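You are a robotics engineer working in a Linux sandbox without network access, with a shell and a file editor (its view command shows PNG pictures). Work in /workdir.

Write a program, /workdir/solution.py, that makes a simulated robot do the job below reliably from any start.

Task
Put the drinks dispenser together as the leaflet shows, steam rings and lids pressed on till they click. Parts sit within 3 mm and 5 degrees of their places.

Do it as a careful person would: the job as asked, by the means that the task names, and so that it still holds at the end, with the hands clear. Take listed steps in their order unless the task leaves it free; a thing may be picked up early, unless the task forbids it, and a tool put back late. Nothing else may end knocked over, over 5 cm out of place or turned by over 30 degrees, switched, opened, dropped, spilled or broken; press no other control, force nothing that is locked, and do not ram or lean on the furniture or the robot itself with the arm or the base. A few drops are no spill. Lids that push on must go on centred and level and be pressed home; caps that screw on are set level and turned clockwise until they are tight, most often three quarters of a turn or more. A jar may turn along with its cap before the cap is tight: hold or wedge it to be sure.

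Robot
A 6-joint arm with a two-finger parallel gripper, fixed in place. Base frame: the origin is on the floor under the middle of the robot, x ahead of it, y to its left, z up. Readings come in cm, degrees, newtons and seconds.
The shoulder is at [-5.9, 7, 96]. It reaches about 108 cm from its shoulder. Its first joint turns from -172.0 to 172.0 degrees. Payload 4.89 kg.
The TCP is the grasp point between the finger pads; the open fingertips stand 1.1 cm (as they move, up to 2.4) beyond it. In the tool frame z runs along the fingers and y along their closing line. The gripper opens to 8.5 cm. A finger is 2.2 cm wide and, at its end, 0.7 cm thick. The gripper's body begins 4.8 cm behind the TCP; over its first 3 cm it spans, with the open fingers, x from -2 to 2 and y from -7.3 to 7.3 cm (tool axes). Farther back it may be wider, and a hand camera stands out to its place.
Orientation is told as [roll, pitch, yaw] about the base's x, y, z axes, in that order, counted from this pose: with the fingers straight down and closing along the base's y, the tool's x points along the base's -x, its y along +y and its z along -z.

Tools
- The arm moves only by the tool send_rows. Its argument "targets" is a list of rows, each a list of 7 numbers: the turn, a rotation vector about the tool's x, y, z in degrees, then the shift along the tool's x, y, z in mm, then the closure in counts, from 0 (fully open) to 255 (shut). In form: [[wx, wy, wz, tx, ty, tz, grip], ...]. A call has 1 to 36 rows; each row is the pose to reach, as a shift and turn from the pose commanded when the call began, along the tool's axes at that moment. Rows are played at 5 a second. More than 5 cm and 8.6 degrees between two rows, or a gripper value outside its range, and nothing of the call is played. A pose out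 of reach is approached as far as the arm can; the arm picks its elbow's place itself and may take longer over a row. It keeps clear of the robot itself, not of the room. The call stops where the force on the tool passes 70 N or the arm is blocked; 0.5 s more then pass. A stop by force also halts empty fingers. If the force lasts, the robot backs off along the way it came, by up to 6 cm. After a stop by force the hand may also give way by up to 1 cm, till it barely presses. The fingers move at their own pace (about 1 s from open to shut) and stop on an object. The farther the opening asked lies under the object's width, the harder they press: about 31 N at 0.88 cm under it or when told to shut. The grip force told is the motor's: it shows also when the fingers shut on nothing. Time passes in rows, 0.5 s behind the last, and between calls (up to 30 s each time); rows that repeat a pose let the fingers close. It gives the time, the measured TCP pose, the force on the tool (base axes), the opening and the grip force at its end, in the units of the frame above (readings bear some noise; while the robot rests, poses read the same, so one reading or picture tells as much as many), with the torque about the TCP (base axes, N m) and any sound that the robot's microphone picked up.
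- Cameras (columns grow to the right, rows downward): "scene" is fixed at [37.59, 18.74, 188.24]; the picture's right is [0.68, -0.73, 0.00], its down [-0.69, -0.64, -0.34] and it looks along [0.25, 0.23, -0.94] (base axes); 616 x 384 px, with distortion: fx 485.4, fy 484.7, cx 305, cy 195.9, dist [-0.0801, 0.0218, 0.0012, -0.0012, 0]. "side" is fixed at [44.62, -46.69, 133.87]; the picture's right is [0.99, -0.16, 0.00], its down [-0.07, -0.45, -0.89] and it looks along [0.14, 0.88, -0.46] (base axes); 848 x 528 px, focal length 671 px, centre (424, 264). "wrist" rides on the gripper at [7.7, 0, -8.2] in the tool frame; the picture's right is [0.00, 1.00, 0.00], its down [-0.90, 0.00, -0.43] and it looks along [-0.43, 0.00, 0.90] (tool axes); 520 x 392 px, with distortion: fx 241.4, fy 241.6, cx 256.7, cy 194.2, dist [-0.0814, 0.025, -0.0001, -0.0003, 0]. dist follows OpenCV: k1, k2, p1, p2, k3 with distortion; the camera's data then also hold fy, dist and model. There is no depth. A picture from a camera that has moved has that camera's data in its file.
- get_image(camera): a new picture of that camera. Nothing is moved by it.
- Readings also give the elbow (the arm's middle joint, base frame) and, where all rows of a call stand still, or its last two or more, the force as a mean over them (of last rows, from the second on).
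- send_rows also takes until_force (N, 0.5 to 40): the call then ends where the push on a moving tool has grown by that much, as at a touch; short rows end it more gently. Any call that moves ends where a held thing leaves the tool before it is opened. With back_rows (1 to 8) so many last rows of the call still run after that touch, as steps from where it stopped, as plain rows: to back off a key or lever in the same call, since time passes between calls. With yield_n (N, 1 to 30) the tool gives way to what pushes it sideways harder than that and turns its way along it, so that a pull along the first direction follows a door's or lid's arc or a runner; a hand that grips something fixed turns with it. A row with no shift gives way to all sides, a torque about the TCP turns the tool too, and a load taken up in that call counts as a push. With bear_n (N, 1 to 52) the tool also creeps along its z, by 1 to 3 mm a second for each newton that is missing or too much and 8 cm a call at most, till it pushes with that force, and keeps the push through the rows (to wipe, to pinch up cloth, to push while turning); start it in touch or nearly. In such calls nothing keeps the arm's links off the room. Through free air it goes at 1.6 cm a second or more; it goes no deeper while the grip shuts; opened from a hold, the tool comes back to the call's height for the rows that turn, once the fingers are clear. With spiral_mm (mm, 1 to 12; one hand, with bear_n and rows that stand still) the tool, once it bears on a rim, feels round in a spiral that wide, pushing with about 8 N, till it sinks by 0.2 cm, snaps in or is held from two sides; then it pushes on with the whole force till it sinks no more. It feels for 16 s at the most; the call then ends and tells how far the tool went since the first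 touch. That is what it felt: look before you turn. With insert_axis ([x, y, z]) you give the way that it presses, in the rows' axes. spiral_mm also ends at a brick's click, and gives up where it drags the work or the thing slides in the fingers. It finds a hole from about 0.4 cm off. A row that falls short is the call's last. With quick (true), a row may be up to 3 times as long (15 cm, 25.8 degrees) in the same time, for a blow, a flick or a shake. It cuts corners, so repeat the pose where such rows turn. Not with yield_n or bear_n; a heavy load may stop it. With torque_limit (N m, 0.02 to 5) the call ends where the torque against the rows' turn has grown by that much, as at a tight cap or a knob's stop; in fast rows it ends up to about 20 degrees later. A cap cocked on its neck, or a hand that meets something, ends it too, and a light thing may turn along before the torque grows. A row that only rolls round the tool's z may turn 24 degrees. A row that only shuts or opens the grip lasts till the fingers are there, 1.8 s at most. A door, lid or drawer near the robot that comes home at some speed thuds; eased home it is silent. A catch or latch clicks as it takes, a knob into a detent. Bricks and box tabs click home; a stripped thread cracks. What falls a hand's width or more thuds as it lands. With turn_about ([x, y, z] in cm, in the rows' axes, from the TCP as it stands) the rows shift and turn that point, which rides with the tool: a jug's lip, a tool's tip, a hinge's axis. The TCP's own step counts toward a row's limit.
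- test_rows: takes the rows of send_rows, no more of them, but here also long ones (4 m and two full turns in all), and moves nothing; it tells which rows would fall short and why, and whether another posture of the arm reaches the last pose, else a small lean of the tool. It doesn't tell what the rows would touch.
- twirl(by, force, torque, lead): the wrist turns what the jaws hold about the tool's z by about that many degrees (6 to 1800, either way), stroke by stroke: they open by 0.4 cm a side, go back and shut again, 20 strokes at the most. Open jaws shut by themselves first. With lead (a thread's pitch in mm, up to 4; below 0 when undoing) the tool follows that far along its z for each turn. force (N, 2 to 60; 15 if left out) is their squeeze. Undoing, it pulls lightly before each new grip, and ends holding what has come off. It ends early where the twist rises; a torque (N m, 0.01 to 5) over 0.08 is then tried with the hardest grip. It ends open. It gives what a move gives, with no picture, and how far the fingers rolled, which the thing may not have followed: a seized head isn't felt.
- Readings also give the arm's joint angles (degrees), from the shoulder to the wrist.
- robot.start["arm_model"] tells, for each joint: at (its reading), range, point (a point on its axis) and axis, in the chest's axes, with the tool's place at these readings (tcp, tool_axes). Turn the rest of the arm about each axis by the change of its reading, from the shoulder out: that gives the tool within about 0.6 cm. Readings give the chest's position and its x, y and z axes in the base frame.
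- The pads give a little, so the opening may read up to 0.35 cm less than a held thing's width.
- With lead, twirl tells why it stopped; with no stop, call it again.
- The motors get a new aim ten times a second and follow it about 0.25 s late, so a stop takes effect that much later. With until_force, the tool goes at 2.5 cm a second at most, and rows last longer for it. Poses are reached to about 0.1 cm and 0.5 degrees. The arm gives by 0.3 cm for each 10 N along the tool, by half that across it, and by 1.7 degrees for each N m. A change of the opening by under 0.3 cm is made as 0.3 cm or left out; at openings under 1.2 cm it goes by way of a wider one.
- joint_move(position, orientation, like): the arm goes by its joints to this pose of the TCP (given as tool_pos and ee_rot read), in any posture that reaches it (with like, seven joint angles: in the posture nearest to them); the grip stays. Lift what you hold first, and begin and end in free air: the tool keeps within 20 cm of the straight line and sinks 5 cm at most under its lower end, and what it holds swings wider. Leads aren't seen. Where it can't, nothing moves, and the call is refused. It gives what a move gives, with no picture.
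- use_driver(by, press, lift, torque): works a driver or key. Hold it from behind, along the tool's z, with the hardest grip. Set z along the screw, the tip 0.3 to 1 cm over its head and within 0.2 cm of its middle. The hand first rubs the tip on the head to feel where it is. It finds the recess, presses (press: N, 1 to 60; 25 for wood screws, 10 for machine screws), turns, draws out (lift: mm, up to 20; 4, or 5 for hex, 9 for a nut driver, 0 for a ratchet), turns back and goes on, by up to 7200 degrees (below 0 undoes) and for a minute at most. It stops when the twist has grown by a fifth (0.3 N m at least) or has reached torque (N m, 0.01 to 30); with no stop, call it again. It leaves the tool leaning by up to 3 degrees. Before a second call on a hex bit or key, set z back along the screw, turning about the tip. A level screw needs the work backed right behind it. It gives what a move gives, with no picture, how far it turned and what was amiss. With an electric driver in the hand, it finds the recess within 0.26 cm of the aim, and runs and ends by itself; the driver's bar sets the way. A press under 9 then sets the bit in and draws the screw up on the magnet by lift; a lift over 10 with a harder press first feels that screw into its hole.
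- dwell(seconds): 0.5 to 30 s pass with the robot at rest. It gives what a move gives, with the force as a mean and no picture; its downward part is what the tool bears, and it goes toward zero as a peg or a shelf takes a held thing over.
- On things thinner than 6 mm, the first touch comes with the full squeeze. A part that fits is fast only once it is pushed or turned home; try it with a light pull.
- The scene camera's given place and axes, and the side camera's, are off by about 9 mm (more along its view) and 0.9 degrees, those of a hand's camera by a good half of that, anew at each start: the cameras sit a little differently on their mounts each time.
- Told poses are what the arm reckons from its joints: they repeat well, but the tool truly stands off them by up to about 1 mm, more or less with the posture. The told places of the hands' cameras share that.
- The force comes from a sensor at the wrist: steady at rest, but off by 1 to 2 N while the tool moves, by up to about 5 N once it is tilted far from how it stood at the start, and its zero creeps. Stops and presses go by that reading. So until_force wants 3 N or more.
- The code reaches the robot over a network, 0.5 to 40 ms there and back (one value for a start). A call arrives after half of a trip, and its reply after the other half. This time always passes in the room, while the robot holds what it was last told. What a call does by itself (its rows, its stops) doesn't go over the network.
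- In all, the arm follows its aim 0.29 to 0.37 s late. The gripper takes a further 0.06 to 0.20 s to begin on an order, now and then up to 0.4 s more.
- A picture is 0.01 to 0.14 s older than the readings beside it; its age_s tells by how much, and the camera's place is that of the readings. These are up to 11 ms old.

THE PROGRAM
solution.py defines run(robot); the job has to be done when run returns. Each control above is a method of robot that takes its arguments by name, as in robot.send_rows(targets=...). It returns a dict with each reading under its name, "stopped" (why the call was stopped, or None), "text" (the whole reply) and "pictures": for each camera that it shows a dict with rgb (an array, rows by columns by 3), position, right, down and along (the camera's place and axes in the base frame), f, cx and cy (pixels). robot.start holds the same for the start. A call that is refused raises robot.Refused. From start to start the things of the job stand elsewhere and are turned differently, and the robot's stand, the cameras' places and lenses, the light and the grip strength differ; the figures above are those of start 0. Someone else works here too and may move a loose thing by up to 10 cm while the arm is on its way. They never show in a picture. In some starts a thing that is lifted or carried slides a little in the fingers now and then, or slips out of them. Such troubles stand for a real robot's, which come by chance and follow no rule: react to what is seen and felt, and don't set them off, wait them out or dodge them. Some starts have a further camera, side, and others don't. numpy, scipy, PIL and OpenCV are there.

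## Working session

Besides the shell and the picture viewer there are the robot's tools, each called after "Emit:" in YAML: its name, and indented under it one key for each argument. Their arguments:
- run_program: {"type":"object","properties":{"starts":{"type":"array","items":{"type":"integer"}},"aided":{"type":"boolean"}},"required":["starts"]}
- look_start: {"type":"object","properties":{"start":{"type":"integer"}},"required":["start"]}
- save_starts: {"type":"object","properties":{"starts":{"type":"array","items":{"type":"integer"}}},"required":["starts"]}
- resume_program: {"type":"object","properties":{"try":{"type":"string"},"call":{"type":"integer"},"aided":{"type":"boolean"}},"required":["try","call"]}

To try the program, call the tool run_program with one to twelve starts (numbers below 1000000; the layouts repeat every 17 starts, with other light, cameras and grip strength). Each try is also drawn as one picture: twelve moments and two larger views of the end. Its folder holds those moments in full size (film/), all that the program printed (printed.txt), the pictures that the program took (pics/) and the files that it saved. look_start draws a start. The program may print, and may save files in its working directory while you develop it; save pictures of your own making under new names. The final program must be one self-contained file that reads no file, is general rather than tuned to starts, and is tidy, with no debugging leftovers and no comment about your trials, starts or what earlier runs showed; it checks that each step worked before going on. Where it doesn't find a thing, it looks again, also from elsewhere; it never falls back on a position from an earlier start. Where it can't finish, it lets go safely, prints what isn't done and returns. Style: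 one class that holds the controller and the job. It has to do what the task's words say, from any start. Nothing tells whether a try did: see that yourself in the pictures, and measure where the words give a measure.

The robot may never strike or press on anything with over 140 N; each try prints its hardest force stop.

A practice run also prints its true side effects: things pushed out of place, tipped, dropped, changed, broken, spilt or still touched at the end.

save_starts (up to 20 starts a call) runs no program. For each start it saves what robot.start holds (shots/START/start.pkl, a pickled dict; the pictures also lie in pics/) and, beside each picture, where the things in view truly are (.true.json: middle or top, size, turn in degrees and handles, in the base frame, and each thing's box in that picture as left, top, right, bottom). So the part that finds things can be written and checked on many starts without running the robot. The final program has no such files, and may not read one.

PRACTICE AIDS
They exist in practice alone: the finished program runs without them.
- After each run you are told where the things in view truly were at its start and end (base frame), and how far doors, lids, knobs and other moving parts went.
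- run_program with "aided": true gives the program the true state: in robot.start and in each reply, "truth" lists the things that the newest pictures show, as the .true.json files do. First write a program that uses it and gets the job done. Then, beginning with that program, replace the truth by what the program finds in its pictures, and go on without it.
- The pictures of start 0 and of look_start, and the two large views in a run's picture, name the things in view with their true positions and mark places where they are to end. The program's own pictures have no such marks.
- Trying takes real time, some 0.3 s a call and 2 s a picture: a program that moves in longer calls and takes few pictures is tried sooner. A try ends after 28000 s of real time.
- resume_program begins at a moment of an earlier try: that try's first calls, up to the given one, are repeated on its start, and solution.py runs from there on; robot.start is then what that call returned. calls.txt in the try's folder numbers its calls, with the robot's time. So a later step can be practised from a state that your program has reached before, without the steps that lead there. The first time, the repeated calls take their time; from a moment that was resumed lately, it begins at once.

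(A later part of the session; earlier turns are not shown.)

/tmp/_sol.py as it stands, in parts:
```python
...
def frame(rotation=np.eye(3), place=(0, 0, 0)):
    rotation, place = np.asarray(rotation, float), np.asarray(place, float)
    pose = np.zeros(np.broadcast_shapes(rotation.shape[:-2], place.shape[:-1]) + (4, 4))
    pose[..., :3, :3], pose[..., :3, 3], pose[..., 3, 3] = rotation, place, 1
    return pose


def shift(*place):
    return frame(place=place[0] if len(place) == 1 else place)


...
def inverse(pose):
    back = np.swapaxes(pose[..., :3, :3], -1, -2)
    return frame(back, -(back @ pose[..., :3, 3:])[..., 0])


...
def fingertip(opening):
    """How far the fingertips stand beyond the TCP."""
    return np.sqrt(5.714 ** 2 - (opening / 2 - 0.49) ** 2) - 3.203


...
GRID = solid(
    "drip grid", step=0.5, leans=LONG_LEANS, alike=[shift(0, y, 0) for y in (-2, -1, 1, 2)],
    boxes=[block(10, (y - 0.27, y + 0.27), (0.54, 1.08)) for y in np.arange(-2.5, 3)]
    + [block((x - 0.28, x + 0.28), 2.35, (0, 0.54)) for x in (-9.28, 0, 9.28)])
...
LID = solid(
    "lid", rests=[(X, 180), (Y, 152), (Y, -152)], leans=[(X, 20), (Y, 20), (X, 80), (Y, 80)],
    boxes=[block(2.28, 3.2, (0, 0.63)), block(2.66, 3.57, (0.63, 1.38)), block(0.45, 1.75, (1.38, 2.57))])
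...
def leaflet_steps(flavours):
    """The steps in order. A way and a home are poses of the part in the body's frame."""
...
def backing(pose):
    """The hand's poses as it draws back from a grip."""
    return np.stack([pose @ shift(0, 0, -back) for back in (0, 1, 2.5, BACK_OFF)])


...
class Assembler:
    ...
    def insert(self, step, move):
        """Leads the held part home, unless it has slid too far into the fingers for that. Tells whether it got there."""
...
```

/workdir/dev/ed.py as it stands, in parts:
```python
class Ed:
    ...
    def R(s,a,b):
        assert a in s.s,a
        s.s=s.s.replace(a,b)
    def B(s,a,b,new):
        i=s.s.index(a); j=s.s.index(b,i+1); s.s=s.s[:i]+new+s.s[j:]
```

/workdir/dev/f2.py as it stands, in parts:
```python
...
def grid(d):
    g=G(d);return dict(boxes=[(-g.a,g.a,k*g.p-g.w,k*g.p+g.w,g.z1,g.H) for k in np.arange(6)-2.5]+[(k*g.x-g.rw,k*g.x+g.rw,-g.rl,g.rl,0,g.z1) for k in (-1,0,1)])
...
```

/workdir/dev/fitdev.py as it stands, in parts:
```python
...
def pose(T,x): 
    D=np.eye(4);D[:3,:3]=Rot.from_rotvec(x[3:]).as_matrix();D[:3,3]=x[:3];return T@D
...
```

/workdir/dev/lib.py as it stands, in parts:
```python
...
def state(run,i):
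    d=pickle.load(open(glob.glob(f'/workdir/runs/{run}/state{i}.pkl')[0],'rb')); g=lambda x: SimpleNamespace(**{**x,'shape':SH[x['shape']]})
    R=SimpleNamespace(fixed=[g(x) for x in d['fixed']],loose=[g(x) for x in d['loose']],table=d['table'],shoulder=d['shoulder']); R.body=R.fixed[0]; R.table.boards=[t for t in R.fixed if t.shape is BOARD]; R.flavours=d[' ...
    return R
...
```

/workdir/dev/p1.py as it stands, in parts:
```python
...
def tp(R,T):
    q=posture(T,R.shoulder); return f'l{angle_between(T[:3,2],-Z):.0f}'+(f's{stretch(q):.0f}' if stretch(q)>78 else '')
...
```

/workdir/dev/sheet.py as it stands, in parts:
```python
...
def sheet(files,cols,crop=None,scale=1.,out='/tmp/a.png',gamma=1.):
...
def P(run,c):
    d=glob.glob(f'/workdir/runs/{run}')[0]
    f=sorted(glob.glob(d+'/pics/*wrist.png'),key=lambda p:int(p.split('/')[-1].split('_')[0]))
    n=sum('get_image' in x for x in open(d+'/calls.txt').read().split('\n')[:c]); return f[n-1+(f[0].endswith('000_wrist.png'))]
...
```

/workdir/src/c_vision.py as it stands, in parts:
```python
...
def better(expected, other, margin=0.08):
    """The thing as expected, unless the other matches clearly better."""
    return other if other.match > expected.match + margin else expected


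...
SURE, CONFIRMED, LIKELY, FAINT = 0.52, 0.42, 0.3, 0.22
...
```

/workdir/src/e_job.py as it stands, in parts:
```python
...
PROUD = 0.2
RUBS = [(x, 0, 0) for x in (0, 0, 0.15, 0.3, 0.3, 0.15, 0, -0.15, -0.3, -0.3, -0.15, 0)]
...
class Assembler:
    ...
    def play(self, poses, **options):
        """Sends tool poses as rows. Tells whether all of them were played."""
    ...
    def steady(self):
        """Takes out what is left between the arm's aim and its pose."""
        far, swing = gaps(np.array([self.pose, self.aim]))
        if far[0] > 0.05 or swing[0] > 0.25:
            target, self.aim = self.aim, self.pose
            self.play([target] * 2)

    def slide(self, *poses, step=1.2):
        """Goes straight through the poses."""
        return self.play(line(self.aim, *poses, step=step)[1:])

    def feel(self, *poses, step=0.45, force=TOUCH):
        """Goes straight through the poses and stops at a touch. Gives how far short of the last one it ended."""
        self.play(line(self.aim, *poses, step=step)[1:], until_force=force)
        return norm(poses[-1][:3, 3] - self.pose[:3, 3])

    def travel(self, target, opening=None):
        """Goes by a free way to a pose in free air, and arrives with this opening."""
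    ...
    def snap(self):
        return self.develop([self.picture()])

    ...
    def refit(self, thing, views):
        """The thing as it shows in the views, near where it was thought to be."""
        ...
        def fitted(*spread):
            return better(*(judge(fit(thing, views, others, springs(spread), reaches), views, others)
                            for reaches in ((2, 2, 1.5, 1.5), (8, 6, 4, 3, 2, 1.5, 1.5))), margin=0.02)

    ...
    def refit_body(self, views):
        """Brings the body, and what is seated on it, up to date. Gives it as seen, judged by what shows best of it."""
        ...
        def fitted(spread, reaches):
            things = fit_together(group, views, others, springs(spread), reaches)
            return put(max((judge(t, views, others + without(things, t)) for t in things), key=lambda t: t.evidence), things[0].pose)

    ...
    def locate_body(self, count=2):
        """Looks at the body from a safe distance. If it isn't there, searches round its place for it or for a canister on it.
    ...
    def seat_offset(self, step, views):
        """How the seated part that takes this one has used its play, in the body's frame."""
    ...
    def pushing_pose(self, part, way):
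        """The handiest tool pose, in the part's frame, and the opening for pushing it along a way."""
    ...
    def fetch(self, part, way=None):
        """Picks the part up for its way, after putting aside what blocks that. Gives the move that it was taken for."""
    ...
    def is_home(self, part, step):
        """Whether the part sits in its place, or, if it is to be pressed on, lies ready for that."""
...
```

```bash
cd /workdir/dev && cat trace.py ed.py lib.py w8.py l.py sheet.py
```

```text
# ---- development tracing
import resource, json, os, pickle, time, traceback
np.set_printoptions(precision=2, suppress=True, linewidth=200)
CFG = json.load(open('/workdir/dev/cfg.json'))
_S = SimpleNamespace(calls=0, pics=0, job=None, truth=[], n=0, t0=time.time(), notes=[])
_SH = {s.name: s for s in (BODY, PAN, GRID, NOZZLE, FUNNEL, RING, CANISTER, STIRRER, LID, LEAFLET, BOARD, HOLDER)}
def log(*a):
    with open('log.txt', 'a') as f: print(f"{_S.job.reply['t']:6.1f} c{_S.calls}", *a, file=f)
def pp(T): return np.r_[T[:3, 3], Rotation.from_matrix(T[:3, :3]).as_euler('xyz', degrees=True)].round(2)
def nm(t): return t.shape.name.split()[-1]
def err(t):
    c = [np.array(x['centre']) - middle(t) for x in _S.truth if nm(t) in x['name']]
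    c = min(c, key=norm, default=None)
    return '' if c is None or norm(c) > 2.5 else f'true{c}'
def show(tag, views, things):
    os.makedirs('dbg', exist_ok=True)
    for view in views[:2]:
        _S.n += 1; im = cv2.resize(np.uint8(255 * (view.source[0]['rgb'][:, :, ::-1] / 255) ** .75), None, fx=2, fy=2, interpolation=cv2.INTER_CUBIC)
        for t, c in zip(things, [(255, 0, 255), (0, 255, 255), (0, 255, 0)]):
            e = outline(t.shape, moved(inverse(t.pose), view.pose[None, :3, 3])[0]); P = moved(t.pose, e[:, 0]); u = project(view, P)
            k = pick(view.clear, u) & ~hidden(view, P, [t] + [o for o in _S.job.covers() if o.shape is not t.shape or norm(middle(o) - middle(t)) > 2])
            for p in 2 * u[k] + .5: cv2.circle(im, tuple((p * 16).astype(int).tolist()), 14, c, -1, cv2.LINE_AA, 4)
        cv2.imwrite(f'dbg/{_S.n:03}_{tag}.jpg', im)
    return f'#{_S.n}'
def keep(tag, views, things, **more):
    if CFG.get('keep') and len(views) == 1:
        with open('views.pkl', 'ab') as f: pickle.dump(dict(tag=tag, n=_S.n, views=[v.source for v in views], correction=_S.job.correction, gains=_S.job.gains, blur=_S.job.blur, things=[(t.shape.name, t.colour, t.pose) for t in things], room=[(t.shape.name, t.colour, t.pose) for t in _S.job.things], truth=_S.truth, **more), f)
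class Spy:
    def __init__(s, robot): s.r, s.start, s.Refused = robot, robot.start, robot.Refused
    def get_image(s, **k):
        _S.calls += 1; r = s.r.get_image(**k); _S.truth = r.get('truth', []); _S.truth = _S.truth.get('things', []) if isinstance(_S.truth, dict) else _S.truth; return r
    def send_rows(s, **k):
        _S.calls += 1
        if getattr(_S, 'drop', None) is not None and _S.job.held and len(k['targets']) > 6:
            n = min(_S.drop, len(k['targets']) - 3); _S.drop = None; rows = [list(x) for x in k['targets'][:n + 3]]
            for x in rows[n:]: x[6] = max(x[6] - 70, 0)
            r = s.r.send_rows(targets=rows); log('DROP', nm(_S.job.held), n, r['tool_pos'], 'thud' in r['text']); r['text'] += ' left the tool'; r['stopped'] = 'x'; _S.notes.append('D'); return r
        try: r = s.r.send_rows(**k)
        except s.Refused as e: log('REFUSED', e); raise
        extra = [l for l in r['text'].split('\n') if l.split(':')[0] not in ('t', 'tool_pos', 'ee_rot', 'ft_force', 'moment', 'gripper_width', 'gripper_force', 'joint angles', 'elbow', 'chest position', 'chest axes', 'truth', "joints allow a turn about the tool's z of") and l.strip()]
        if extra and (r['stopped'] or any(w in ' '.join(extra) for w in ('heard', 'reach')) or 'bear_n' in k): log('   >', {a: b for a, b in k.items() if a in ('until_force', 'bear_n')}, ' | '.join(extra).replace('the force on the tool changed by as much as was asked', 'touch').split('; the commanded')[0][:330], np.array(r['ft_force']))
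        return r
def wrap(name):
    def deco(f):
        old = getattr(Assembler, name); setattr(Assembler, name, lambda self, *a, **k: f(self, partial(old, self), *a, **k))
    return deco
_make_view = make_view
def make_view(p, w, c):
    v = _make_view(p, w, c); v.source = (p, w); return v
@wrap('refit')
def _(j, old, t, views):
    r = old(t, views)
    if not getattr(_S, 'quiet', 0):
        log(' refit', nm(t), f'v{len(views)} m{r.match:.2f} e{r.evidence:.1f} g{judge(put(r, r.pose), views, j.covers(t), by_colour=False).match:.2f}', 'flat' if r.flat else f'tilt{tilt(r):.0f}', middle(r) - middle(t), err(r), show('refit_' + nm(t), views, [r]) if (len(views) == 1 or r.match < .5) and not getattr(_S, 'all', 0) else ''); keep('refit', views, [r])
    return r
@wrap('locate')
def _(j, old, t, *a):
    _S.part = t; r = old(t, *a); log(' located', nm(t), f'm{t.match:.2f}', middle(t), f'tilt{tilt(t):.0f}', err(t)); return r
@wrap('refit_body')
def _(j, old, views):
    a = j.room.body.pose; r = old(views); log(' body', len(views), pp(inverse(a) @ r.pose)[[0, 1, 2, 5]], f'm{r.match:.2f} e{r.evidence:.1f}'); return r
@wrap('sight_hold')
def _(j, old):
    t = j.held; a = t.in_hand; v = old(); m = put(t, t.in_hand); m0 = put(t, a)
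    log(' hold', nm(t), f'm{judge(put(t, t.pose), v, [], by_colour=False).match:.2f} w{j.width}', middle(m) - middle(m0), np.degrees(untwist(t.in_hand @ inverse(a))[3:]), err(t), err(put(t, j.pose @ a)).replace('true', 'was'), err(j.room.body).replace('true', 'body'), show('hold_' + nm(t), v, [t, j.room.body])); keep('hold', v, [t, j.room.body], tool=j.pose, before=a); return v
@wrap('steady')
def _(j, old):
    a = untwist(inverse(j.aim) @ j.pose); old(); b = untwist(inverse(j.aim) @ j.pose)
    if CFG.get('verbose') or norm(b[:3]) > .08: log(f' steady {norm(a[:3]):.2f}/{np.degrees(norm(a[3:])):.2f} -> {norm(b[:3]):.2f}/{np.degrees(norm(b[3:])):.2f}')
@wrap('can_follow')
def _(j, old, way):
    r = old(way)
    if not r: P = np.concatenate([line(*way, step=1.0), backing(way[-1])]); log(' cannot follow', awkwardness(j.room, P).max(), [(nm(t), round(float(c), 2)) for t in without(j.things, j.held) if (c := clearance(j.room, P, j.width, [t]).min()) < 0])
    return r
@wrap('feel')
def _(j, old, *p, **k):
    r = old(*p, **k)
    if k.get('step') == .1 and not j.held: g = next(t for t in j.room.loose if t.shape is GRID); log(' PROUD', round((inverse(j.pose) @ j.room.body.pose @ g.step.home @ shift(0, -2.8, 0.92))[2, 3] - fingertip(7), 2), f'lean{angle_between(j.pose[:3, 2], -Z):.0f}')
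    if r > .15: log(f' feel short {r:.2f}', p[-1][:3, 3] - j.pose[:3, 3])
    return r
@wrap('lead_in')
def _(j, old, step, way):
    r = old(step, way); log(' lead_in', r, 'tool-way', (j.pose[:3, 3] - way[-1][:3, 3]) @ j.room.body.pose[:3, :3]); return r
@wrap('seat_offset')
def _(j, old, *a):
    r = old(*a); log(' seat', pp(r)[[0, 1, 5]]); return r
@wrap('grasp')
def _(j, old, t, m):
    T = t.pose @ m.grip; log('grasp', nm(t), t.colour, f"final={getattr(m, 'final', 0)} cost{getattr(m, 'cost', 0):.1f} w{m.width} lean{angle_between(T[:3, 2], -Z):.0f} phi{angle_between(m.grip[:3, 2], -Z):.0f} st{stretch(posture(T, j.room.shoulder)):.0f}"); old(t, m); log(' width', j.width)
@wrap('is_home')
def _(j, old, t, step):
    r = old(t, step); o = inverse(j.room.body.pose @ step.home) @ t.pose
    if norm(o[:3, 3]) < 3 and not np.allclose(o, getattr(_S, 'o', 0)): log(' home?', r, pp(o))
    _S.o = o; return r
def pack(j, steps):
    T = j.things; f = lambda t: dict(shape=t.shape.name, colour=t.colour, pose=t.pose, flat=getattr(t, 'flat', False), match=getattr(t, 'match', 0), step=next((i for i, s in enumerate(steps) if s is getattr(t, 'step', None)), None), seated=any(t is s for s in j.seated), clicked=any(t is s for s in j.seated))
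    return dict(fixed=[f(t) for t in j.room.fixed], loose=[f(t) for t in j.room.loose], table=j.room.table, correction=j.correction, gains=j.gains, blur=j.blur, flavours=j.flavours, opening=j.opening, calls=_S.calls, shoulder=j.room.shoulder, scene={k: v for k, v in j.robot.start['pictures']['scene'].items() if k != 'rgb'})
_steps = leaflet_steps
def leaflet_steps(f):
    _S.steps = _steps(f); j = _S.job
    for t in j.things:
        if isinstance(getattr(t, 'step', None), int): t.step = _S.steps[t.step]
    return _S.steps
@wrap('take_stock')
def _(j, old):
    if CFG.get('resume'):
        d = pickle.load(open(CFG['resume'], 'rb')); g = lambda x: SimpleNamespace(**{'clicked': x['seated'], **x, 'shape': _SH[x['shape']], 'pose': twist(untwist(x['pose']))})
        j.room.fixed, j.room.loose, j.room.table = [g(x) for x in d['fixed']], [g(x) for x in d['loose']], d['table']; j.room.body = j.room.fixed[0]; j.room.table.boards = [t for t in j.room.fixed if t.shape is BOARD]
        j.seated = [t for t in j.room.fixed if t.seated]; j.correction, j.gains, j.flavours, j.opening, _S.calls = d['correction'], d['gains'], d['flavours'], d['opening'], d['calls']; j.blur = d['blur']; return True
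    r = old(); log('stock', r, pp(j.correction), *[f'{nm(t)}:{getattr(t, "match", 0):.2f}' + (f't{tilt(t):.0f}' if tilt(t) > 3 else '') for t in j.things]); return r
@wrap('bring_body_in_reach')
def _(j, old, steps, lift):
    if j.seated: return True
    try: r = old(steps, lift)
    except RuntimeError as e: log('!!', e); _S.notes.append(f'body:{e}'); raise
    log('body in reach', r); return r
@wrap('work_on')
def _(j, old, step):
    i = next(i for i, s in enumerate(_S.steps) if s is step)
    if i >= CFG.get('stop', 20): raise KeyboardInterrupt
    if not os.path.exists(f'state{i}.pkl'): pickle.dump(pack(j, _S.steps), open(f'state{i}.pkl', 'wb'))
    log(f'== step {i} {step.shape.name} real{time.time() - _S.t0:.0f}'); _S.tries = getattr(_S, 'tries', 0) + 1
    try: r = old(step)
    except RuntimeError as e:
        log('!!', e); _S.notes.append(f'{i}:{e}')
        if len(_S.notes) > CFG.get('errors', 99): raise KeyboardInterrupt
        raise
    return r
@wrap('fetch')
def _(j, old, t, way=None):
    r = old(t, way); _S.rng = getattr(_S, 'rng', None) or np.random.default_rng(int(abs(j.room.body.pose[0, 3]) * 1000))
    if _S.rng.random() < CFG.get('drop', 0) and _S.notes.count('D') < 7: _S.drop = int(_S.rng.integers(0, 8))
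    return r
@wrap('press_on')
def _(j, old, t):
    r = old(t); log(' press', r); return r
@wrap('follow_neighbours')
def _(j, old, t, views):
    a = [(o, middle(o), o.match) for o in j.room.loose]; _S.quiet = True; old(t, views); _S.quiet = False
    for o, p, m in a:
        if norm(middle(o) - p) > .5 or (o.match == 0) > (m == 0): log(' neighbour', nm(o), middle(o) - p, f'm{o.match:.2f}', err(o))
@wrap('look_over')
def _(j, old):
    _S.quiet = False; _S.all = True; n = len(j.seated); old(); _S.all = False; log('look_over', n, len(j.seated))
_run = run
def run(robot):
    spy = Spy(robot)
    if CFG.get('resume'):
        d = pickle.load(open(CFG['resume'], 'rb')); spy.start = dict(robot.start); spy.start['arm_model'] = dict(point=[d['shoulder'] - robot.start['chest position']]); spy.start['pictures'] = dict(scene=d['scene'])
    init = Assembler.__init__
    def start(self, r): _S.job = self; init(self, r)
    Assembler.__init__ = start
    try: _run(spy)
    except KeyboardInterrupt: print('ABORT')
    except Exception: print(traceback.format_exc()[-900:])
    print(f"t{_S.job.reply['t']:.0f} real{time.time() - _S.t0:.0f} cpu{time.process_time():.0f} rss{resource.getrusage(0).ru_maxrss // 1024}", '; '.join(n for n in _S.notes if n != 'D').replace('the part ', '')[:400])
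class Ed:
    def __init__(s,p): s.p='/workdir/'+p; s.s=open(s.p).read()
    def __enter__(s): return s
    def __exit__(s,t,*a):
        if t is None: open(s.p,'w').write(s.s)
    def R(s,a,b):
        assert a in s.s,a
        s.s=s.s.replace(a,b)
    def B(s,a,b,new):
        i=s.s.index(a); j=s.s.index(b,i+1); s.s=s.s[:i]+new+s.s[j:]
import build,pickle,glob,json,time,sys
open('/tmp/_sol.py','w').write(build.source())
exec(compile(build.source(),'/tmp/_sol.py','exec'))
from sheet import sheet
np.set_printoptions(precision=2,suppress=True,linewidth=170)
def data(n): return pickle.load(open(glob.glob(f'/workdir/runs/01[01]_start{n}/data.pkl')[0],'rb'))
def truth(n): return json.load(open(f'/workdir/shots/{n}/pics/000_scene.true.json'))['things']
def thing(shape,pose,colour=None): return SimpleNamespace(shape=shape,pose=pose,colour=colour)
def draw(view,things,others=[],size=None,gamma=.75,margin=12,scale=1):
    pts=[]
    for t in things:
        e=outline(t.shape,moved(inverse(t.pose),view.pose[None,:3,3])[0]); P=moved(t.pose,e[:,0]); u=project(view,P)
        k=pick(view.clear,u)&~hidden(view,P,things+others); pts.append(u[k])
    u=np.concatenate(pts+[np.zeros((0,2))]); im=view.rgb[:,:,::-1].astype(np.uint8).copy()
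    if size and len(u):
        lo,hi=u.min(0),u.max(0); ce=(lo+hi)/2; s=size/((hi-lo).max()+margin); A=np.array([[s,0,size/2-s*ce[0]],[0,s,size/2-s*ce[1]]]); wh=(size,size)
    elif size: return np.zeros((size,size,3),np.uint8)
    else: A=np.array([[scale,0,0],[0,scale,0.]]); wh=(int(520*scale),int(392*scale))
    im=cv2.warpAffine(im,A,wh,flags=cv2.INTER_CUBIC); im=(255*(im/255.)**gamma).astype(np.uint8)
    for p in u@A[:,:2].T+A[:,2]: cv2.circle(im,tuple((p*16).astype(int).tolist()),13,(255,0,255),-1,cv2.LINE_AA,4)
    return im
def pp(T): return np.r_[T[:3,3],Rotation.from_matrix(T[:3,:3]).as_euler('xyz',degrees=True)].round(2)
PAL=dict(table=(150,220,220),board=(60,120,150),grey=(90,90,90),white=(255,255,255),blue=(255,80,0),brown=(140,0,140),red=(0,0,255),orange=(0,150,255),green=(0,200,0))
def classimg(v):
    im=np.full(v.rgb.shape,(200,200,0),np.uint8)
    for k,c in PAL.items(): im[v.colours&(1<<list(COLOURS).index(k))>0]=c
    im[~v.clear]=0; return im
SH={s.name:s for s in (BODY,PAN,GRID,NOZZLE,FUNNEL,RING,CANISTER,STIRRER,LID,LEAFLET,BOARD,HOLDER)}
def kept(run):
    out=[]; f=open(glob.glob('/workdir/runs/'+run+'/views.pkl')[0],'rb')
    while True:
        try: d=pickle.load(f)
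        except EOFError: return out
        d=SimpleNamespace(**d); d.things=[thing(SH[a],p,c) for a,c,p in d.things]; d.room=[thing(SH[a],p,c) for a,c,p in d.room]; out.append(d)
def vw(d):
    V=[make_view(p,w,d.correction) for p,w in d.views]
    for v in V: classify(v,d.gains); sharpen(v,d.blur)
    return V
def oth(d,t): return [o for o in d.room if o.shape is not BOARD and (o.shape is not t.shape or norm(middle(o)-middle(t))>2)]
_mv=make_view
def make_view(p,w,c):
    v=_mv(p,w,c); v.rgb=np.asarray(p['rgb'],np.float32); return v
def state(run,i):
    d=pickle.load(open(glob.glob(f'/workdir/runs/{run}/state{i}.pkl')[0],'rb')); g=lambda x: SimpleNamespace(**{**x,'shape':SH[x['shape']]})
    R=SimpleNamespace(fixed=[g(x) for x in d['fixed']],loose=[g(x) for x in d['loose']],table=d['table'],shoulder=d['shoulder']); R.body=R.fixed[0]; R.table.boards=[t for t in R.fixed if t.shape is BOARD]; R.flavours=d['flavours']
    return R
def topmap(R,extra=[],out='/tmp/a.png',sc=6):
    im=np.full((int(170*sc),int(150*sc),3),255,np.uint8); f=lambda p: np.int32(np.stack([(p[...,0]+20)*sc,(125-p[...,1])*sc],-1))
    g=lattice((-20,-45,0),(130,125,0),1); k=inset(R.table,g)>0
    for p in f(g[k]): cv2.circle(im,tuple(p.tolist()),4,(200,235,245),-1)
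    for r in (40,60,80,100): cv2.circle(im,tuple(f(R.shoulder).tolist()),r*sc,(180,180,180),1)
    for t,c in [(t,(0,0,0)) for t in R.fixed]+[(t,(255,0,0)) for t in R.loose]+[(t,(0,0,255)) for t in extra]:
        for p in f(moved(t.pose,t.shape.edges[:,0])): cv2.circle(im,tuple(p.tolist()),1,c,-1)
    cv2.imwrite(out,im)
def pics(run,first,count,i=0):
    d=glob.glob(f'/workdir/runs/{run}')[0]; s=pickle.load(open(d+f'/state{i}.pkl','rb')); out=[]
    for f in sorted(glob.glob(d+'/pics/*wrist.png'),key=lambda p:int(p.split('/')[-1].split('_')[0]))[1+first:1+first+count]:
        p=json.load(open(f[:-3]+'json')); p['rgb']=cv2.imread(f)[:,:,::-1]; v=make_view(p,8.5,s['correction']); classify(v,s['gains']); sharpen(v,s['blur']); out.append(v)
    return out
from lib import *
src=open('p1.py').read(); exec(src[src.index('def tp('):src.index("if __name__")])
R=state('029_start72',0); part=next(t for t in R.loose if t.shape is PAN); part.pose=shift(np.array([93.56,38.19,75.69])-middle(part))@part.pose; S=leaflet_steps(R.flavours)
topmap(R)
lo=without(R.loose,part)
for name,fx,l in (('all',R.fixed,lo),('nofixed',[],lo),('noloose',R.fixed,[]),('none',[],[])):
    c=grip_costs(R,PAN,rising(part.pose),PICK_PLAY,fx,l)[:,0]; print(name,c[PAN.widths<4].min(),c[PAN.widths>4].min())
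for t in R.fixed:
    c=grip_costs(R,PAN,rising(part.pose),PICK_PLAY,[t],[])[:,0]; print(t.shape.name,c[PAN.widths<4].min(),c[PAN.widths>4].min())
m=choose_move(R,part,R.body.pose@S[0].way); print(m and (m.cost,m.final,[b.shape.name for b in m.blockers]))
print(do(R,part,R.body.pose@S[0].way))
import sys,re,glob
# l.py RUN from_call to_call [regex to keep]
rows=open(glob.glob(f'/workdir/runs/{sys.argv[1]}/log.txt')[0]).read().split('\n')
for x in rows:
    m=re.match(r'\s*([\d.]+) c(\d+) (.*)',x)
    if not m or not int(sys.argv[2])<=int(m[2])<=int(sys.argv[3]): continue
    t=m[3].strip()
    if len(sys.argv)>4:
        if not re.search(sys.argv[4],t): continue
    elif re.match(r'steady|seat|width|body \d+ .* m0\.[5-9]',t): continue
    t=re.sub(r'\s+',' ',t).replace('[ ','[').replace(' ]',']'); t=re.sub(r'(?<![\d])0\.(?=\d)','.',t); t=re.sub(r' real\d+| was\[.*?\]| body\[.*?\]|final=','',t).replace("'until_force': ",'u').replace('stopped in ','')
    print(m[2],t[:170])
import sys,cv2,numpy as np,os
def sheet(files,cols,crop=None,scale=1.,out='/tmp/a.png',gamma=1.):
    s=[]
    for f in files:
        i=cv2.imread(f) if isinstance(f,str) else f
        if crop: i=i[crop[1]:crop[3],crop[0]:crop[2]]
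        i=cv2.resize(i,None,fx=scale,fy=scale,interpolation=cv2.INTER_CUBIC if scale>1 else cv2.INTER_AREA)
        if gamma!=1: i=(255*(i/255.)**gamma).astype(np.uint8)
        if isinstance(f,str): cv2.putText(i,os.path.basename(f)[:-4],(3,14),0,.5,(0,255,255),1)
        s.append(i)
    H=max(i.shape[0] for i in s);W=max(i.shape[1] for i in s)
    s=[cv2.copyMakeBorder(i,0,H-i.shape[0],0,W-i.shape[1],cv2.BORDER_CONSTANT) for i in s]
    while len(s)%cols: s.append(s[0]*0)
    cv2.imwrite(out,np.vstack([np.hstack(s[i:i+cols]) for i in range(0,len(s),cols)]))
import glob
def P(run,c):
    d=glob.glob(f'/workdir/runs/{run}')[0]
    f=sorted(glob.glob(d+'/pics/*wrist.png'),key=lambda p:int(p.split('/')[-1].split('_')[0]))
    n=sum('get_image' in x for x in open(d+'/calls.txt').read().split('\n')[:c]); return f[n-1+(f[0].endswith('000_wrist.png'))]
def D(run,n): return cv2.resize(cv2.imread(glob.glob(f'/workdir/runs/{run}/dbg/{n:03}_*')[0]),(780,588),interpolation=cv2.INTER_AREA)
```

```bash
cd /workdir && for r in runs/02[6-9]_* runs/030_*; do echo -n "$(basename $r): "; grep -h "PROUD" $r/log.txt | awk '{printf "%s(%s) ", $4, $5}'; echo; done 2>/dev/null | head -70; cd dev; python l.py 030_start75 20 110 | head -80
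```

```text
026_start12: 0.06(lean12) 
026_start15: 0.03(lean12) 
026_start20: 0.02(lean12) 
026_start22: 0.02(lean12) 
026_start29: 0.06(lean12) 
026_start32: 0.04(lean12) 
027_start34: 0.01(lean12) 
027_start35: 0.0(lean12) 
027_start37: 0.07(lean12) 
027_start38: 0.08(lean12) 
027_start39: 0.08(lean12) 
027_start40: 0.02(lean12) 
027_start41: 0.04(lean12) 
027_start43: -0.01(lean12) 
027_start46: -0.0(lean12) 
027_start49: 0.06(lean12) 
027_start50: 0.01(lean12) 
028_start51: 
028_start52: 0.05(lean12) 
028_start53: 0.07(lean12) 
028_start54: 0.11(lean12) 
028_start58: 0.01(lean12) 
028_start59: 0.01(lean12) 
028_start61: 
028_start62: 0.04(lean12) 
028_start64: 0.0(lean12) 
028_start65: 
029_start51: 0.01(lean12) 
029_start54: 0.03(lean12) 
029_start61: 0.02(lean12) 
029_start65: 0.0(lean12) 
029_start66: 
029_start67: 0.0(lean12) 
029_start68: 
029_start70: 
029_start72: 
029_start73: 0.01(lean12) 
030_start66: 0.04(lean12) 
030_start72: -0.04(lean12) 
030_start74: 0.04(lean12) 
030_start75: 0.29(lean12) 
030_start76: 0.02(lean12) 
030_start77: 0.05(lean12) 
030_start78: 0.01(lean12) 
030_start79: 0.01(lean12) 
030_start80: 0.04(lean12) 
030_start81: -0.01(lean12) 
030_start82: -0.02(lean12) 
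38 stock True [.12 .27 .54 .12 .05 .1] body:.76 leaflet:.91t60 board:.00 board:.00 holder:.75 holder:.81 holder:.67 canister:.62 canister:.70 canister:.72 lid:.71 lid:.73 li
38 body in reach True
38 body in reach True
38 == step 0 drip pan
42 refit pan v2 m.65 e9.9 g.65 flat [.01 .04 -0.] true[.04 .01 .05]
42 located pan m.65 [85.36 40.89 75.65] tilt0 true[.04 .01 .05]
42 grasp pan grey True cost2.5 w3.5 lean10 phi10 st71
46 refit pan v1 m.63 e6.1 g.63 flat [-.02 -.02 -0.] true[.05 .03 .05] #1
47 > {u5} row 15: touch [.8 .4 1.]
47 feel short .78 [.02 .11 -.77]
48 !! no hold on the part
53 look_over 0 0
53 == step 0 drip pan
57 refit pan v2 m.44 e5.2 g.44 flat [.05 -.62 -0.] #3
57 located pan m.68 [82.96 42.73 75.65] tilt0 true[.04 -.03 .05]
61 refit pan v2 m.74 e11.5 g.74 flat [-.01 -0. -0.] true[.04 -.03 .05]
61 located pan m.74 [82.96 42.73 75.65] tilt0 true[.04 -.03 .05]
61 grasp pan grey False cost9.6 w4.65 lean0 phi0 st75
65 refit pan v1 m.66 e7.1 g.66 flat [.01 0. -0.] true[.03 -.03 .05] #4
65 neighbour funnel [0. 0. 0.] m.00 true[.07 .03 .05]
71 hold pan m.61 w4.67 [-.03 -.02 0.] [-0. .05 -.11] true[-.02 .02 .11] #5
73 feel short .18 [-.04 .06 -.17]
75 == step 0 drip pan
80 refit pan v2 m.72 e12.2 g.72 flat [.17 .12 0.] true[.02 .05 .1]
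80 located pan m.72 [59.88 58.45 90.4] tilt0 true[.02 .05 .1]
80 grasp pan grey True cost1.2 w3.5 lean10 phi10 st63
84 refit pan v1 m.54 e4.8 g.54 flat [.01 .03 0.] true[.01 .03 .1] #6
91 body 1 [-.06 -2.04 -0. -.07] m.49 e1.3
91 hold pan m.56 w3.59 [-.04 0. .01] [-.07 -.05 .13] true[-.03 -.03 .11] #7
96 lead_in True tool-way [.08 .38 .06]
99 body 1 [.03 -.01 -0. .08] m.16 e-1.3
99 refit pan v1 m.64 e6.4 g.64 tilt1 [.26 .19 -.02] true[.04 -0. .07] #8
99 home? False [.04 .33 .02 1.02 .02 .11]
106 body 4 [.04 -.08 .01 .01] m.26 e.5
106 refit pan v4 m.64 e13.7 g.64 tilt1 [.24 .19 -.02] true[.05 -0. .07]
106 home? False [.03 .31 .01 .61 .08 .1]
110 refit pan v2 m.65 e9.8 g.65 tilt2 [.23 .19 .02] true[.07 -0. .03]
110 located pan m.65 [52.13 50.8 75.87] tilt2 true[.07 -0. .03]
110 home? False [.02 .32 .09 1.77 .38 .12]
110 == step 0 drip pan
```

```bash
cd /workdir/dev && grep -h -B1 "lead_in True" ../runs/0{27,30}_*/log.txt | grep -A1 "feel short" | head -0; for r in ../runs/027_* ../runs/030_*; do awk '/== step 0/{f=1} /== step 1 /{f=0} f&&/feel short|lead_in/{printf "%s ", ($3=="feel")?$5:$4} END{print ""}' $r/log.txt; done
cat > /tmp/e1.py <<'EOF'
from ed import Ed
with Ed('src/e_job.py') as e:
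    e.R('''            seen = better(seen, fitted((2, 2, 0.03, 0.03, 0.03, 6), (20, 14, 10, 7, 5, 3, 2, 1.5, 1.5)))
        seen.found = seen.match > CONFIRMED or seen.evidence > 4
''','''            pushed = fitted((2, 2, 0.03, 0.03, 0.03, 6), (20, 14, 10, 7, 5, 3, 2, 1.5, 1.5))
            seen = better(seen, pushed) if pushed.evidence > AMPLE else seen
        seen.found = seen.match > CONFIRMED or seen.evidence > AMPLE
''')
    e.R('return short < 0.7','return 0.05 < short < 0.6')
    e.B('''        Then feels its height, and works it to and fro''','    def fetch(','''        Then feels its height, and works it to and fro where it stands proud.
        """
        body = self.room.body
        way = np.array([body.pose @ step.home, shift(-1.2 * body.pose[:3, 1]) @ body.pose @ step.way[-1] @ shift(0, 0, -0.5)])
        tool, opening = self.pushing_pose(grid, way)
        self.travel(backing(way[1] @ tool)[-2], opening)
        self.steady()
        views = self.snap()
        self.refit_body(views)
        home = body.pose @ self.seat_offset(step, views) @ step.home
        seen = self.refit(grid, views)
        x, y, _ = (inverse(home) @ (seen if seen.match > CONFIRMED else grid).pose)[:3, 3]
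        start, *pushes, above, down = home @ frame(place=[(x, y - 1, 0), (x, y, 0), (0, 0.4 * y, 0.15), (0, 0.35, 0.3),
                                                          (0, 0.1, 1), (0, 0.4, 1), (0, 0.4, -0.4)]) @ tool

        def stands_proud():
            self.slide(above, step=0.3)
            self.feel(down, step=0.1)
            return (inverse(self.pose) @ home @ shift(0, -2.8, 0.92))[2, 3] - fingertip(opening) > PROUD

        grid.match, flush = 0, False
        if self.feel(start) < 0.3:
            if self.feel(*pushes[:-1], step=0.15) < 0.6:
                self.slide(pushes[-1], step=0.3)
                start, flush = above, not stands_proud()
                if not flush:
                    self.play(frame(place=np.array(RUBS) @ home[:3, :3].T) @ self.aim, bear_n=4,
                              insert_axis=(-Z @ self.aim[:3, :3]).tolist())
                    flush = not stands_proud()
            self.slide(start, step=0.3)
            grid.pose = frame(grid.pose[:3, :3], home[:3, 3])
        self.slide(backing(start)[-1])
        if not flush:
            raise RuntimeError("the grid doesn't lie flush")

''')
    e.R('''        if not self.is_home(part, step):
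            part.clicked = False''','''        if step.shape is GRID or not self.is_home(part, step):
            part.clicked = False''')
    e.R('''            self.refit_body(views)
            seen = self.refit(part, views)
            if seen.match > LIKELY and''','''            if not self.refit_body(views).found and more:
                self.locate_body()
            seen = self.refit(part, views)
            if seen.match > LIKELY and''')
with Ed('src/c_vision.py') as e:
    e.R('SURE, CONFIRMED, LIKELY, FAINT = 0.52, 0.42, 0.3, 0.22\n','SURE, CONFIRMED, LIKELY, FAINT = 0.52, 0.42, 0.3, 0.22\nAMPLE = 4\n')
EOF
PYTHONPATH=. python /tmp/e1.py; python l.py 030_start72 780 830 | head -60
```

```text
0.27 True 
0.29 True 
0.18 0.30 True 
0.83 1.09 0.81 0.85 0.77 False 0.32 True 
0.35 True 
0.17 0.31 True 
0.26 True 
0.16 0.32 True 
0.30 True 
1.59 False 1.08 False 0.23 1.52 1.59 1.03 1.38 1.36 False 0.25 0.22 0.46 True 
0.31 True 
0.20 0.76 0.15 0.26 0.65 0.68 0.58 0.65 0.57 False 0.36 True 
0.30 True 
0.15 0.83 0.80 0.75 0.82 0.79 False True 3.96 0.69 0.37 True 
0.78 0.18 True True 
True 0.25 True 
0.19 0.32 True 
0.19 True 
0.59 0.63 0.34 0.43 0.16 True 0.53 0.65 0.82 0.50 0.58 False 0.31 True 
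0.61 0.53 0.55 0.43 0.38 False 0.54 0.45 0.53 0.35 0.34 False True 0.30 True 
0.36 True 
0.26 True 
787 refit lid v4 m.70 e11.4 g.70 tilt0 [.21 -.04 .03]
787 refit lid v4 m.82 e14.2 g.82 tilt0 [-.04 -.02 -.05]
787 refit stirrer v4 m.72 e7.3 g.72 tilt0 [-0. -.03 .1] true[0. -.1 .03]
787 refit stirrer v4 m.00 e-.0 g.00 tilt0 [0. 0. 0.] true[-.05 -.13 .14]
787 refit stirrer v4 m.00 e-.0 g.00 tilt1 [0. 0. 0.] true[.02 -.07 .12]
787 refit ring v4 m.72 e8.9 g.72 tilt1 [.19 -.19 -.04]
787 refit ring v4 m.76 e9.9 g.76 tilt0 [.07 .03 -.02]
787 refit ring v4 m.79 e10.7 g.79 tilt0 [.07 -.14 -.06] true[.08 -.11 .05]
787 refit grid v4 m.70 e14.9 g.70 tilt2 [-.01 .02 .02] true[.03 -.1 -.01]
787 look_over 19 19
791 refit lid v2 m.04 e-3.7 g.11 tilt7 [-.03 -.11 -.03] #90
799 refit lid v6 m.04 e-6.6 g.11 tilt6 [.03 -.1 -.08] #92
799 located lid m.62 [33.18 71.21 76.33] tilt152
799 == step 19 lid
803 refit lid v2 m.57 e6.4 g.57 tilt149 [.04 -.05 -.03]
803 located lid m.57 [33.22 71.15 76.31] tilt149
803 !! no grip on the part
811 refit lid v4 m.60 e9.1 g.60 tilt0 [.22 -.03 .01]
811 refit lid v4 m.76 e12.7 g.76 tilt0 [-0. -.02 -.07]
811 refit stirrer v4 m.71 e7.6 g.71 tilt0 [.01 -.03 .1] true[-.02 -.08 .05]
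811 refit stirrer v4 m.00 e-.0 g.00 tilt0 [0. 0. 0.] true[-.07 -.11 .15]
811 refit stirrer v4 m.00 e-.0 g.00 tilt1 [0. 0. 0.] true[0. -.06 .14]
811 refit ring v4 m.75 e9.7 g.75 tilt1 [.19 -.19 -.06]
811 refit ring v4 m.75 e9.5 g.75 tilt0 [.05 .02 -.05]
811 refit ring v4 m.81 e11.0 g.81 tilt0 [.06 -.13 -.07] true[.08 -.09 .07]
811 refit grid v4 m.72 e17.0 g.72 tilt2 [-.03 -.01 -.05] true[.03 -.05 .06]
811 look_over 19 19
811 == step 19 lid
815 refit lid v2 m.57 e6.9 g.57 flat [-.04 .03 .03]
815 located lid m.57 [33.19 71.18 76.33] tilt152
815 !! no grip on the part
823 refit lid v4 m.63 e9.7 g.63 tilt0 [.23 -.03 -.01]
823 refit lid v4 m.79 e13.4 g.79 tilt0 [-0. -.01 -.08]
823 refit stirrer v4 m.71 e7.7 g.71 tilt0 [.01 -.04 .09] true[.01 -.09 .04]
823 refit stirrer v4 m.00 e-.0 g.00 tilt0 [0. 0. 0.] true[-.04 -.13 .14]
823 refit stirrer v4 m.00 e-.0 g.00 tilt1 [0. 0. 0.] true[.03 -.07 .12]
823 refit ring v4 m.75 e9.4 g.75 tilt1 [.21 -.19 -.04]
823 refit ring v4 m.74 e9.4 g.74 tilt1 [.07 .01 -.03]
823 refit ring v4 m.80 e10.7 g.80 tilt0 [.06 -.17 -.05] true[.1 -.08 .03]
823 refit grid v4 m.71 e12.9 g.71 tilt3 [-.01 .01 -.03] true[.04 -.09 .03]
823 look_over 19 19
823 == step 19 lid
827 refit lid v2 m.54 e5.6 g.54 flat [.04 0. 0.]
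827 located lid m.54 [33.22 71.18 76.33] tilt152
827 !! no grip on the part
```

```bash
cd /workdir/dev && cat > /tmp/e1.py <<'EOF'
from ed import Ed
with Ed('src/e_job.py') as e:
    e.R('shift(0.5 * ahead) @ home, step=0.1)','shift(0.9 * ahead) @ home, step=0.1)')
    e.R('return 0.05 < short < 0.6','return 0.3 < short < 1')
    e.R('"""Lowers the pan between its rails, slides it up to the back of the bay and eases it off that."""','"""Lowers the pan between its rails, slides it up to the back of the bay and eases it off that, if it is felt."""')
EOF
PYTHONPATH=. python /tmp/e1.py; for r in 027_start38 027_start50 030_start66 030_start79; do echo $r; awk '/== step 0/{f=1} /== step 1 /{f=0} f&&/feel short|lead_in|body |hold /' ../runs/$r/log.txt | cut -c8-190 | sed 's/  */ /g' | head -14; done
```

```text
027_start38
c85 body 1 [-1.58 -2.13 -0. 0.07] m0.18 e-0.3
c85 hold pan m0.49 w3.6 [-0.03 -0. 0.01] [-0. 0.09 0.02] true[-0.05 -0.06 0.06] was[-0.03 -0.07 0.06] body[0.03 0.03 0.07] #6
c88 feel short 0.83 [ 0.01 0.05 -0.82]
c90 feel short 1.09 [ 0.02 -0.02 -1.09]
c92 feel short 0.81 [-0.07 -0.1 -0.8 ]
c94 feel short 0.85 [ 0.07 0.11 -0.84]
c96 feel short 0.77 [-0.01 -0.08 -0.76]
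c97 lead_in False tool-way [-0.28 -1.03 1.26]
c101 body 1 [-1.62 -2.03 -0. -0.33] m0.20 e-0.2
c101 hold pan m0.53 w3.6 [-0.02 -0. 0. ] [-0.03 -0.04 0.09] true[-0.09 -0.04 0.03] was[-0.07 -0.05 0.03] body[0.03 0.03 0.07] #7
c105 feel short 0.32 [ 0.3 -0.11 0.01]
c106 lead_in True tool-way [-0.01 0.03 -0.01]
c109 body 1 [-0.03 0.06 0.01 -0.02] m0.30 e0.7
027_start50
c100 body 1 [-0. 0.01 0. 0. ] m0.10 e-0.8
c100 hold pan m0.57 w3.6 [-0.02 0.01 -0. ] [-0.03 0.01 -0.02] true[-0.01 0. 0.09] was[-0.01 0.02 0.1 ] body[ 0.04 -0.01 0.06] #2
c104 feel short 0.31 [ 0.24 0.2 -0.02]
c105 lead_in True tool-way [0.03 0.09 0.02]
c108 body 1 [-0.01 0.05 -0. 0. ] m0.46 e3.2
030_start66
c89 body 1 [-0.01 0.02 0. -0.01] m0.42 e1.6
c89 hold lid m0.66 w1.0 [-0.01 0.01 -0. ] [-0. 0.07 0. ] body[-0.12 -0.02 0.07] #4
c91 feel short 0.20 [ 0.04 -0.03 -0.2 ]
c98 feel short 0.76 [ 0.06 0.06 -0.76]
c99 !! no hold on the part
c104 body 2 [ 0.02 -0.01 0.01 -0.04] m0.78 e23.6
c117 feel short 0.15 [-0.15 0. 0.05]
c123 body 1 [-0. 0.01 0. 0.01] m0.30 e0.7
c123 hold pan m0.63 w4.66 [ 0.12 -0.01 0.2 ] [0.01 0.37 0.15] true[ 0.01 0.06 -0.1 ] was[ 0.02 0.06 -0.34] body[-0.1 -0.02 0.05] #9
c125 feel short 0.26 [-0.04 -0.02 -0.26]
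c144 body 1 [-0.05 -0.02 -0. -0.01] m0.48 e2.0
c144 hold pan m0.56 w3.59 [ 0.05 0.02 -0. ] [-0.14 0.01 -0.12] true[-0.02 -0.03 0.03] was[ 0.02 -0.07 0.04] body[-0.1 -0.07 0.05] #11
c146 feel short 0.65 [-0.01 -0.11 -0.64]
c148 feel short 0.68 [ 0. 0.05 -0.68]
030_start79
c53 body 1 [ 0. -0.01 0. -0.02] m0.14 e-0.4
c53 hold stirrer m0.65 w1.4 [-0. 0.02 0. ] [-0.03 -0.02 0.02] true[-0.02 0. 0.06] was[-0.01 0.02 0.06] body[-0.01 0.01 0.05] #2
c67 body 1 [ 0.04 -1.76 -0. 0.81] m0.52 e0.9
c67 hold pan m0.63 w3.6 [-0.12 0.01 0.01] [ 0.02 -1.55 -0.1 ] true[-0.07 0.15 0.09] was[0.02 0.07 0.1 ] body[ 1.24 -1.24 0.05] #4
c70 feel short 0.59 [-0.01 0. -0.59]
c72 feel short 0.63 [ 0.01 0.08 -0.62]
c74 feel short 0.34 [-0.04 -0.06 -0.33]
c76 feel short 0.43 [ 0.05 0. -0.42]
c78 feel short 0.16 [-0.04 -0.02 -0.15]
c80 lead_in True tool-way [-0.3 0.42 0.16]
c83 body 1 [-0.02 0.03 -0. -0.08] m0.21 e-0.7
c90 body 4 [-0. 1.81 0. -0.86] m0.61 e16.2
c109 body 1 [-0. -2.32 -0.01 -0.83] m0.36 e0.6
c109 hold pan m0.59 w3.6 [-0.12 0. 0.09] [-0.04 0.15 0.1 ] true[-0.22 0.12 0.09] was[-0.13 0.03 0.02] body[-0.03 0.06 0.05] #9
```

```bash
cd /workdir/dev && cat > w11.py <<'EOF'
from lib import *
src=open('p1.py').read(); exec(src[src.index('def tp('):src.index("if __name__")])
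R=state('030_start72',19); part=next(t for t in R.loose if t.shape is LID); S=leaflet_steps(R.flavours)
from w2 import vs
EOF
cat w2.py | head -20; sed -n 1,60p p1.py; python - <<'EOF'
import sys; sys.path.insert(0,'/workdir/dev')
from sheet import *
sheet([P('030_start72',c) for c in (801,803,813,815)],2,gamma=.7)
EOF
```

```text
from lib import *
from sheet import P
def vs(run,calls):
    s=pickle.load(open(f'/workdir/runs/{run}/state0.pkl','rb')); out=[]
    for c in calls:
        f=P(run,c); p=json.load(open(f[:-3]+'json')); p['rgb']=cv2.imread(f)[:,:,::-1]; v=make_view(p,8.5,s['correction']); classify(v,s['gains']); sharpen(v,s['blur']); out.append(v)
    return out
if __name__=='__main__':
  I=[]
  for run,calls,true in (('028_start61',range(69,80,2),(89.2,33.5,76.4)),('028_start61',(69,71),(89.2,33.5,76.4)),('028_start65',range(70,81,2),(68.6,28.8,77.6)),('028_start65',(70,72),(68.6,28.8,77.6)),('028_start51',range(58,69,2),(77.1,30.5,81.7)),('028_start51',range(70,94,2),(77.1,30.5,81.7))):
    R=state(run,0); V=vs(run,calls); O=[t for t in R.fixed+R.loose if t.shape not in (BOARD,PAN)]; t0=time.time(); true=np.array(true)
    F=search(PAN,'grey',V,O,R.table,true[:2]-20,true[:2]+20,1); t1=time.time()
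    if not F: print(run,'none',t1-t0); continue
    a=F[0]; W=best_views(V,middle(a),O,6); b=shake(a,W,O,R.table)
    print(run,len(V),*[f'| m{t.match:.2f} e{t.evidence:.1f} {middle(t)-true} tilt{tilt(t):.0f}' for t in (a,b)],round(t1-t0),round(time.time()-t1))
    I+=[draw(v,[b],O,size=380) for v in W[:2]]
  sheet(I,4)
from t11 import *
import os
def W(n):
    f=f'known/room{n}.pkl'; K=known_of(n)
    if not os.path.exists(f): pickle.dump(SimpleNamespace(table=find_table(prep(n),K[0]),shoulder=np.array([6,0,96.])),open(f,'wb'))
    R=pickle.load(open(f,'rb')); R.body=K[0]; R.fixed=[t for t in K if t.shape in (BODY,LEAFLET,BOARD)]; R.loose=without(K,*R.fixed); R.table.boards=[t for t in K if t.shape is BOARD]
    for t in K:
        if t.shape is GRID: t.pose=[x for x in true_things(n) if x.shape is GRID][0].pose
    g=[t for t in K if t.shape is GRID][0]; b=min([t for t in K if t.shape is BOARD],key=lambda t:norm(middle(t)-middle(g))); b.pose=g.pose@shift(0,-.2,-1)
    H=[thing(HOLDER,b.pose@shift(p),'board') for p in HOLDER_PLACES]; R.fixed+=H; K+=H
    return R,K
def tp(R,T):
    q=posture(T,R.shoulder); return f'l{angle_between(T[:3,2],-Z):.0f}'+(f's{stretch(q):.0f}' if stretch(q)>78 else '')
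def do(R,part,way):
    out=''
    for k in range(6):
        m=choose_move(R,part,way); fx,lo=without(R.fixed,part),without(R.loose,part)
        if m is None:
            a=grip_costs(R,part.shape,rising(part.pose),PICK_PLAY,fx,lo).min()
            return out+'FAIL'+('pick' if not np.isfinite(a) else '')
        if m.blockers: out+='['+m.blockers[0].shape.name[:4]+do(R,m.blockers[0],None)+']'; continue
        load=moved(inverse(m.grip),some(part.shape.rim,120))
        r=route(R,rising(part.pose)[0]@m.grip,m.way[0]@m.grip,m.width,fx+lo,load)
        out+=f'{m.cost:.0f}'+(f"({tp(R,part.pose@m.grip)}>{tp(R,m.way[-1]@m.grip)})" if m.cost>6 else '')+('' if r else 'NOROUTE')+('' if m.final else f'P{norm(m.way[-1][:2,3]-(6,0)):.0f};')
        part.pose=m.way[-1]
        if m.final or way is None: return out
    return out+'LOOP'
if __name__=='__main__':
  for n in map(int,sys.argv[1:]):
    R,K=W(n); body=K[0]; t00=time.time(); S=leaflet_steps(FLAVOURS); out=f'work{working_cost(R,body.pose,[S[i] for i in (0,1,11,13)]):.0f}'
    m=body_move(R,S)
    if m:
        for b in m.blockers: out+='['+b.shape.name[:4]+do(R,b,None)+']'
        out+=f' BODY{pp(inverse(body.pose)@m.way[-1])[[0,1,5]]}{tp(R,body.pose@m.grip)}'; body.pose=m.way[-1]
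    for st in S:
        cands=[t for t in R.loose if t.shape is st.shape and t.colour==st.colour]
        if not cands: out+=f' {st.shape.name}:NONE'; continue
        part=cands[0]; o=do(R,part,body.pose@st.way); out+=f' {st.shape.name.split()[-1][:3]}:'+o if len(o)>1 or o>'3' else ''
        R.loose=without(R.loose,part)
        if st.shape is GRID: out+=f'push{grip_costs(R,GRID.pushes,body.pose@st.home@frame(place=[(0,0,0),(0,-3,0)]),0,R.fixed,R.loose).min():.0f}'
        part.pose=body.pose@st.home; R.fixed.append(part)
    print(n,f'{time.time()-t00:.0f}s',out,flush=True)
```

```bash
cd /workdir/dev && python l.py 027_start38 76 110; echo; python l.py 030_start66 136 175
```

```text
79 refit pan v1 m.60 e5.8 g.60 flat [.03 -0. -0.] true[.02 .02 .03] #5
85 body 1 [-1.58 -2.13 -0. .07] m.18 e-.3
85 hold pan m.49 w3.6 [-.03 -0. .01] [-0. .09 .02] true[-.05 -.06 .06] #6
88 > {u5} row 8: touch [-.5 -.1 1.2]
88 feel short .83 [.01 .05 -.82]
90 > {u5} row 7: touch [-.5 -.2 .8]
90 feel short 1.09 [.02 -.02 -1.09]
92 > {u5} row 10: touch [-.1 -.5 1.7]
92 feel short .81 [-.07 -.1 -.8]
94 > {u5} row 11: touch [-.1 -.9 1.5]
94 feel short .85 [.07 .11 -.84]
96 > {u5} row 13: touch [-.2 -1.2 .6]
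96 feel short .77 [-.01 -.08 -.76]
97 lead_in False tool-way [-.28 -1.03 1.26]
101 body 1 [-1.62 -2.03 -0. -.33] m.20 e-.2
101 hold pan m.53 w3.6 [-.02 -0. 0.] [-.03 -.04 .09] true[-.09 -.04 .03] #7
105 > {u5} row 17: touch [-1.5 .4 -.2]
105 feel short .32 [.3 -.11 .01]
106 lead_in True tool-way [-.01 .03 -.01]
109 body 1 [-.03 .06 .01 -.02] m.30 e.7
109 refit pan v1 m.60 e5.8 g.60 tilt1 [.09 -.08 .02] true[-.11 .1 .03] #8
109 home? True [.02 .11 -.01 -.84 .04 .2]
109 == step 1 drip grid

136 refit pan v1 m.77 e8.0 g.77 flat [.03 .04 0.] true[-.01 -.06 .08] #10
144 body 1 [-.05 -.02 -0. -.01] m.48 e2.0
144 hold pan m.56 w3.59 [.05 .02 -0.] [-.14 .01 -.12] true[-.02 -.03 .03] #11
146 > {u5} row 11: touch [-1. -.1 -.5]
146 feel short .65 [-.01 -.11 -.64]
148 > {u5} row 11: touch [-1.9 -.3 1.]
148 feel short .68 [0. .05 -.68]
150 > {u5} row 12: touch [-1.1 -.8 1.1]
150 feel short .58 [.03 -.09 -.58]
152 > {u5} row 12: touch [-1.5 -.3 2.6]
152 feel short .65 [.01 .07 -.65]
154 > {u5} row 14: touch [-2. -.7 2.3]
154 feel short .57 [-.04 -.02 -.57]
155 lead_in False tool-way [-.32 -1.04 1.28]
159 body 1 [0. .01 -0. .03] m.43 e1.6
159 hold pan m.60 w3.59 [.04 -.01 -.12] [.3 1.54 -.04] true[.03 -.04 .11] #12
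163 > {u5} row 16: touch [-2.9 .3 -.5]
163 feel short .36 [.33 -.15 0.]
164 lead_in True tool-way [.03 .03 .05]
167 refit pan v1 m.43 e.7 g.51 tilt0 [-.02 -.04 -0.] true[.08 -0. .03] #13
167 home? True [-.08 .02 -.01 .05 -.05 .51]
167 == step 1 drip grid
172 refit grid v2 m.81 e22.5 g.81 flat [-.04 .04 0.] true[.01 -.04 -.01]
172 located grid m.81 [84.29 34.14 75.51] tilt0 true[.01 -.04 -.01]
172 grasp grid grey False cost17.0 w5.6 lean0 phi0 st73
```

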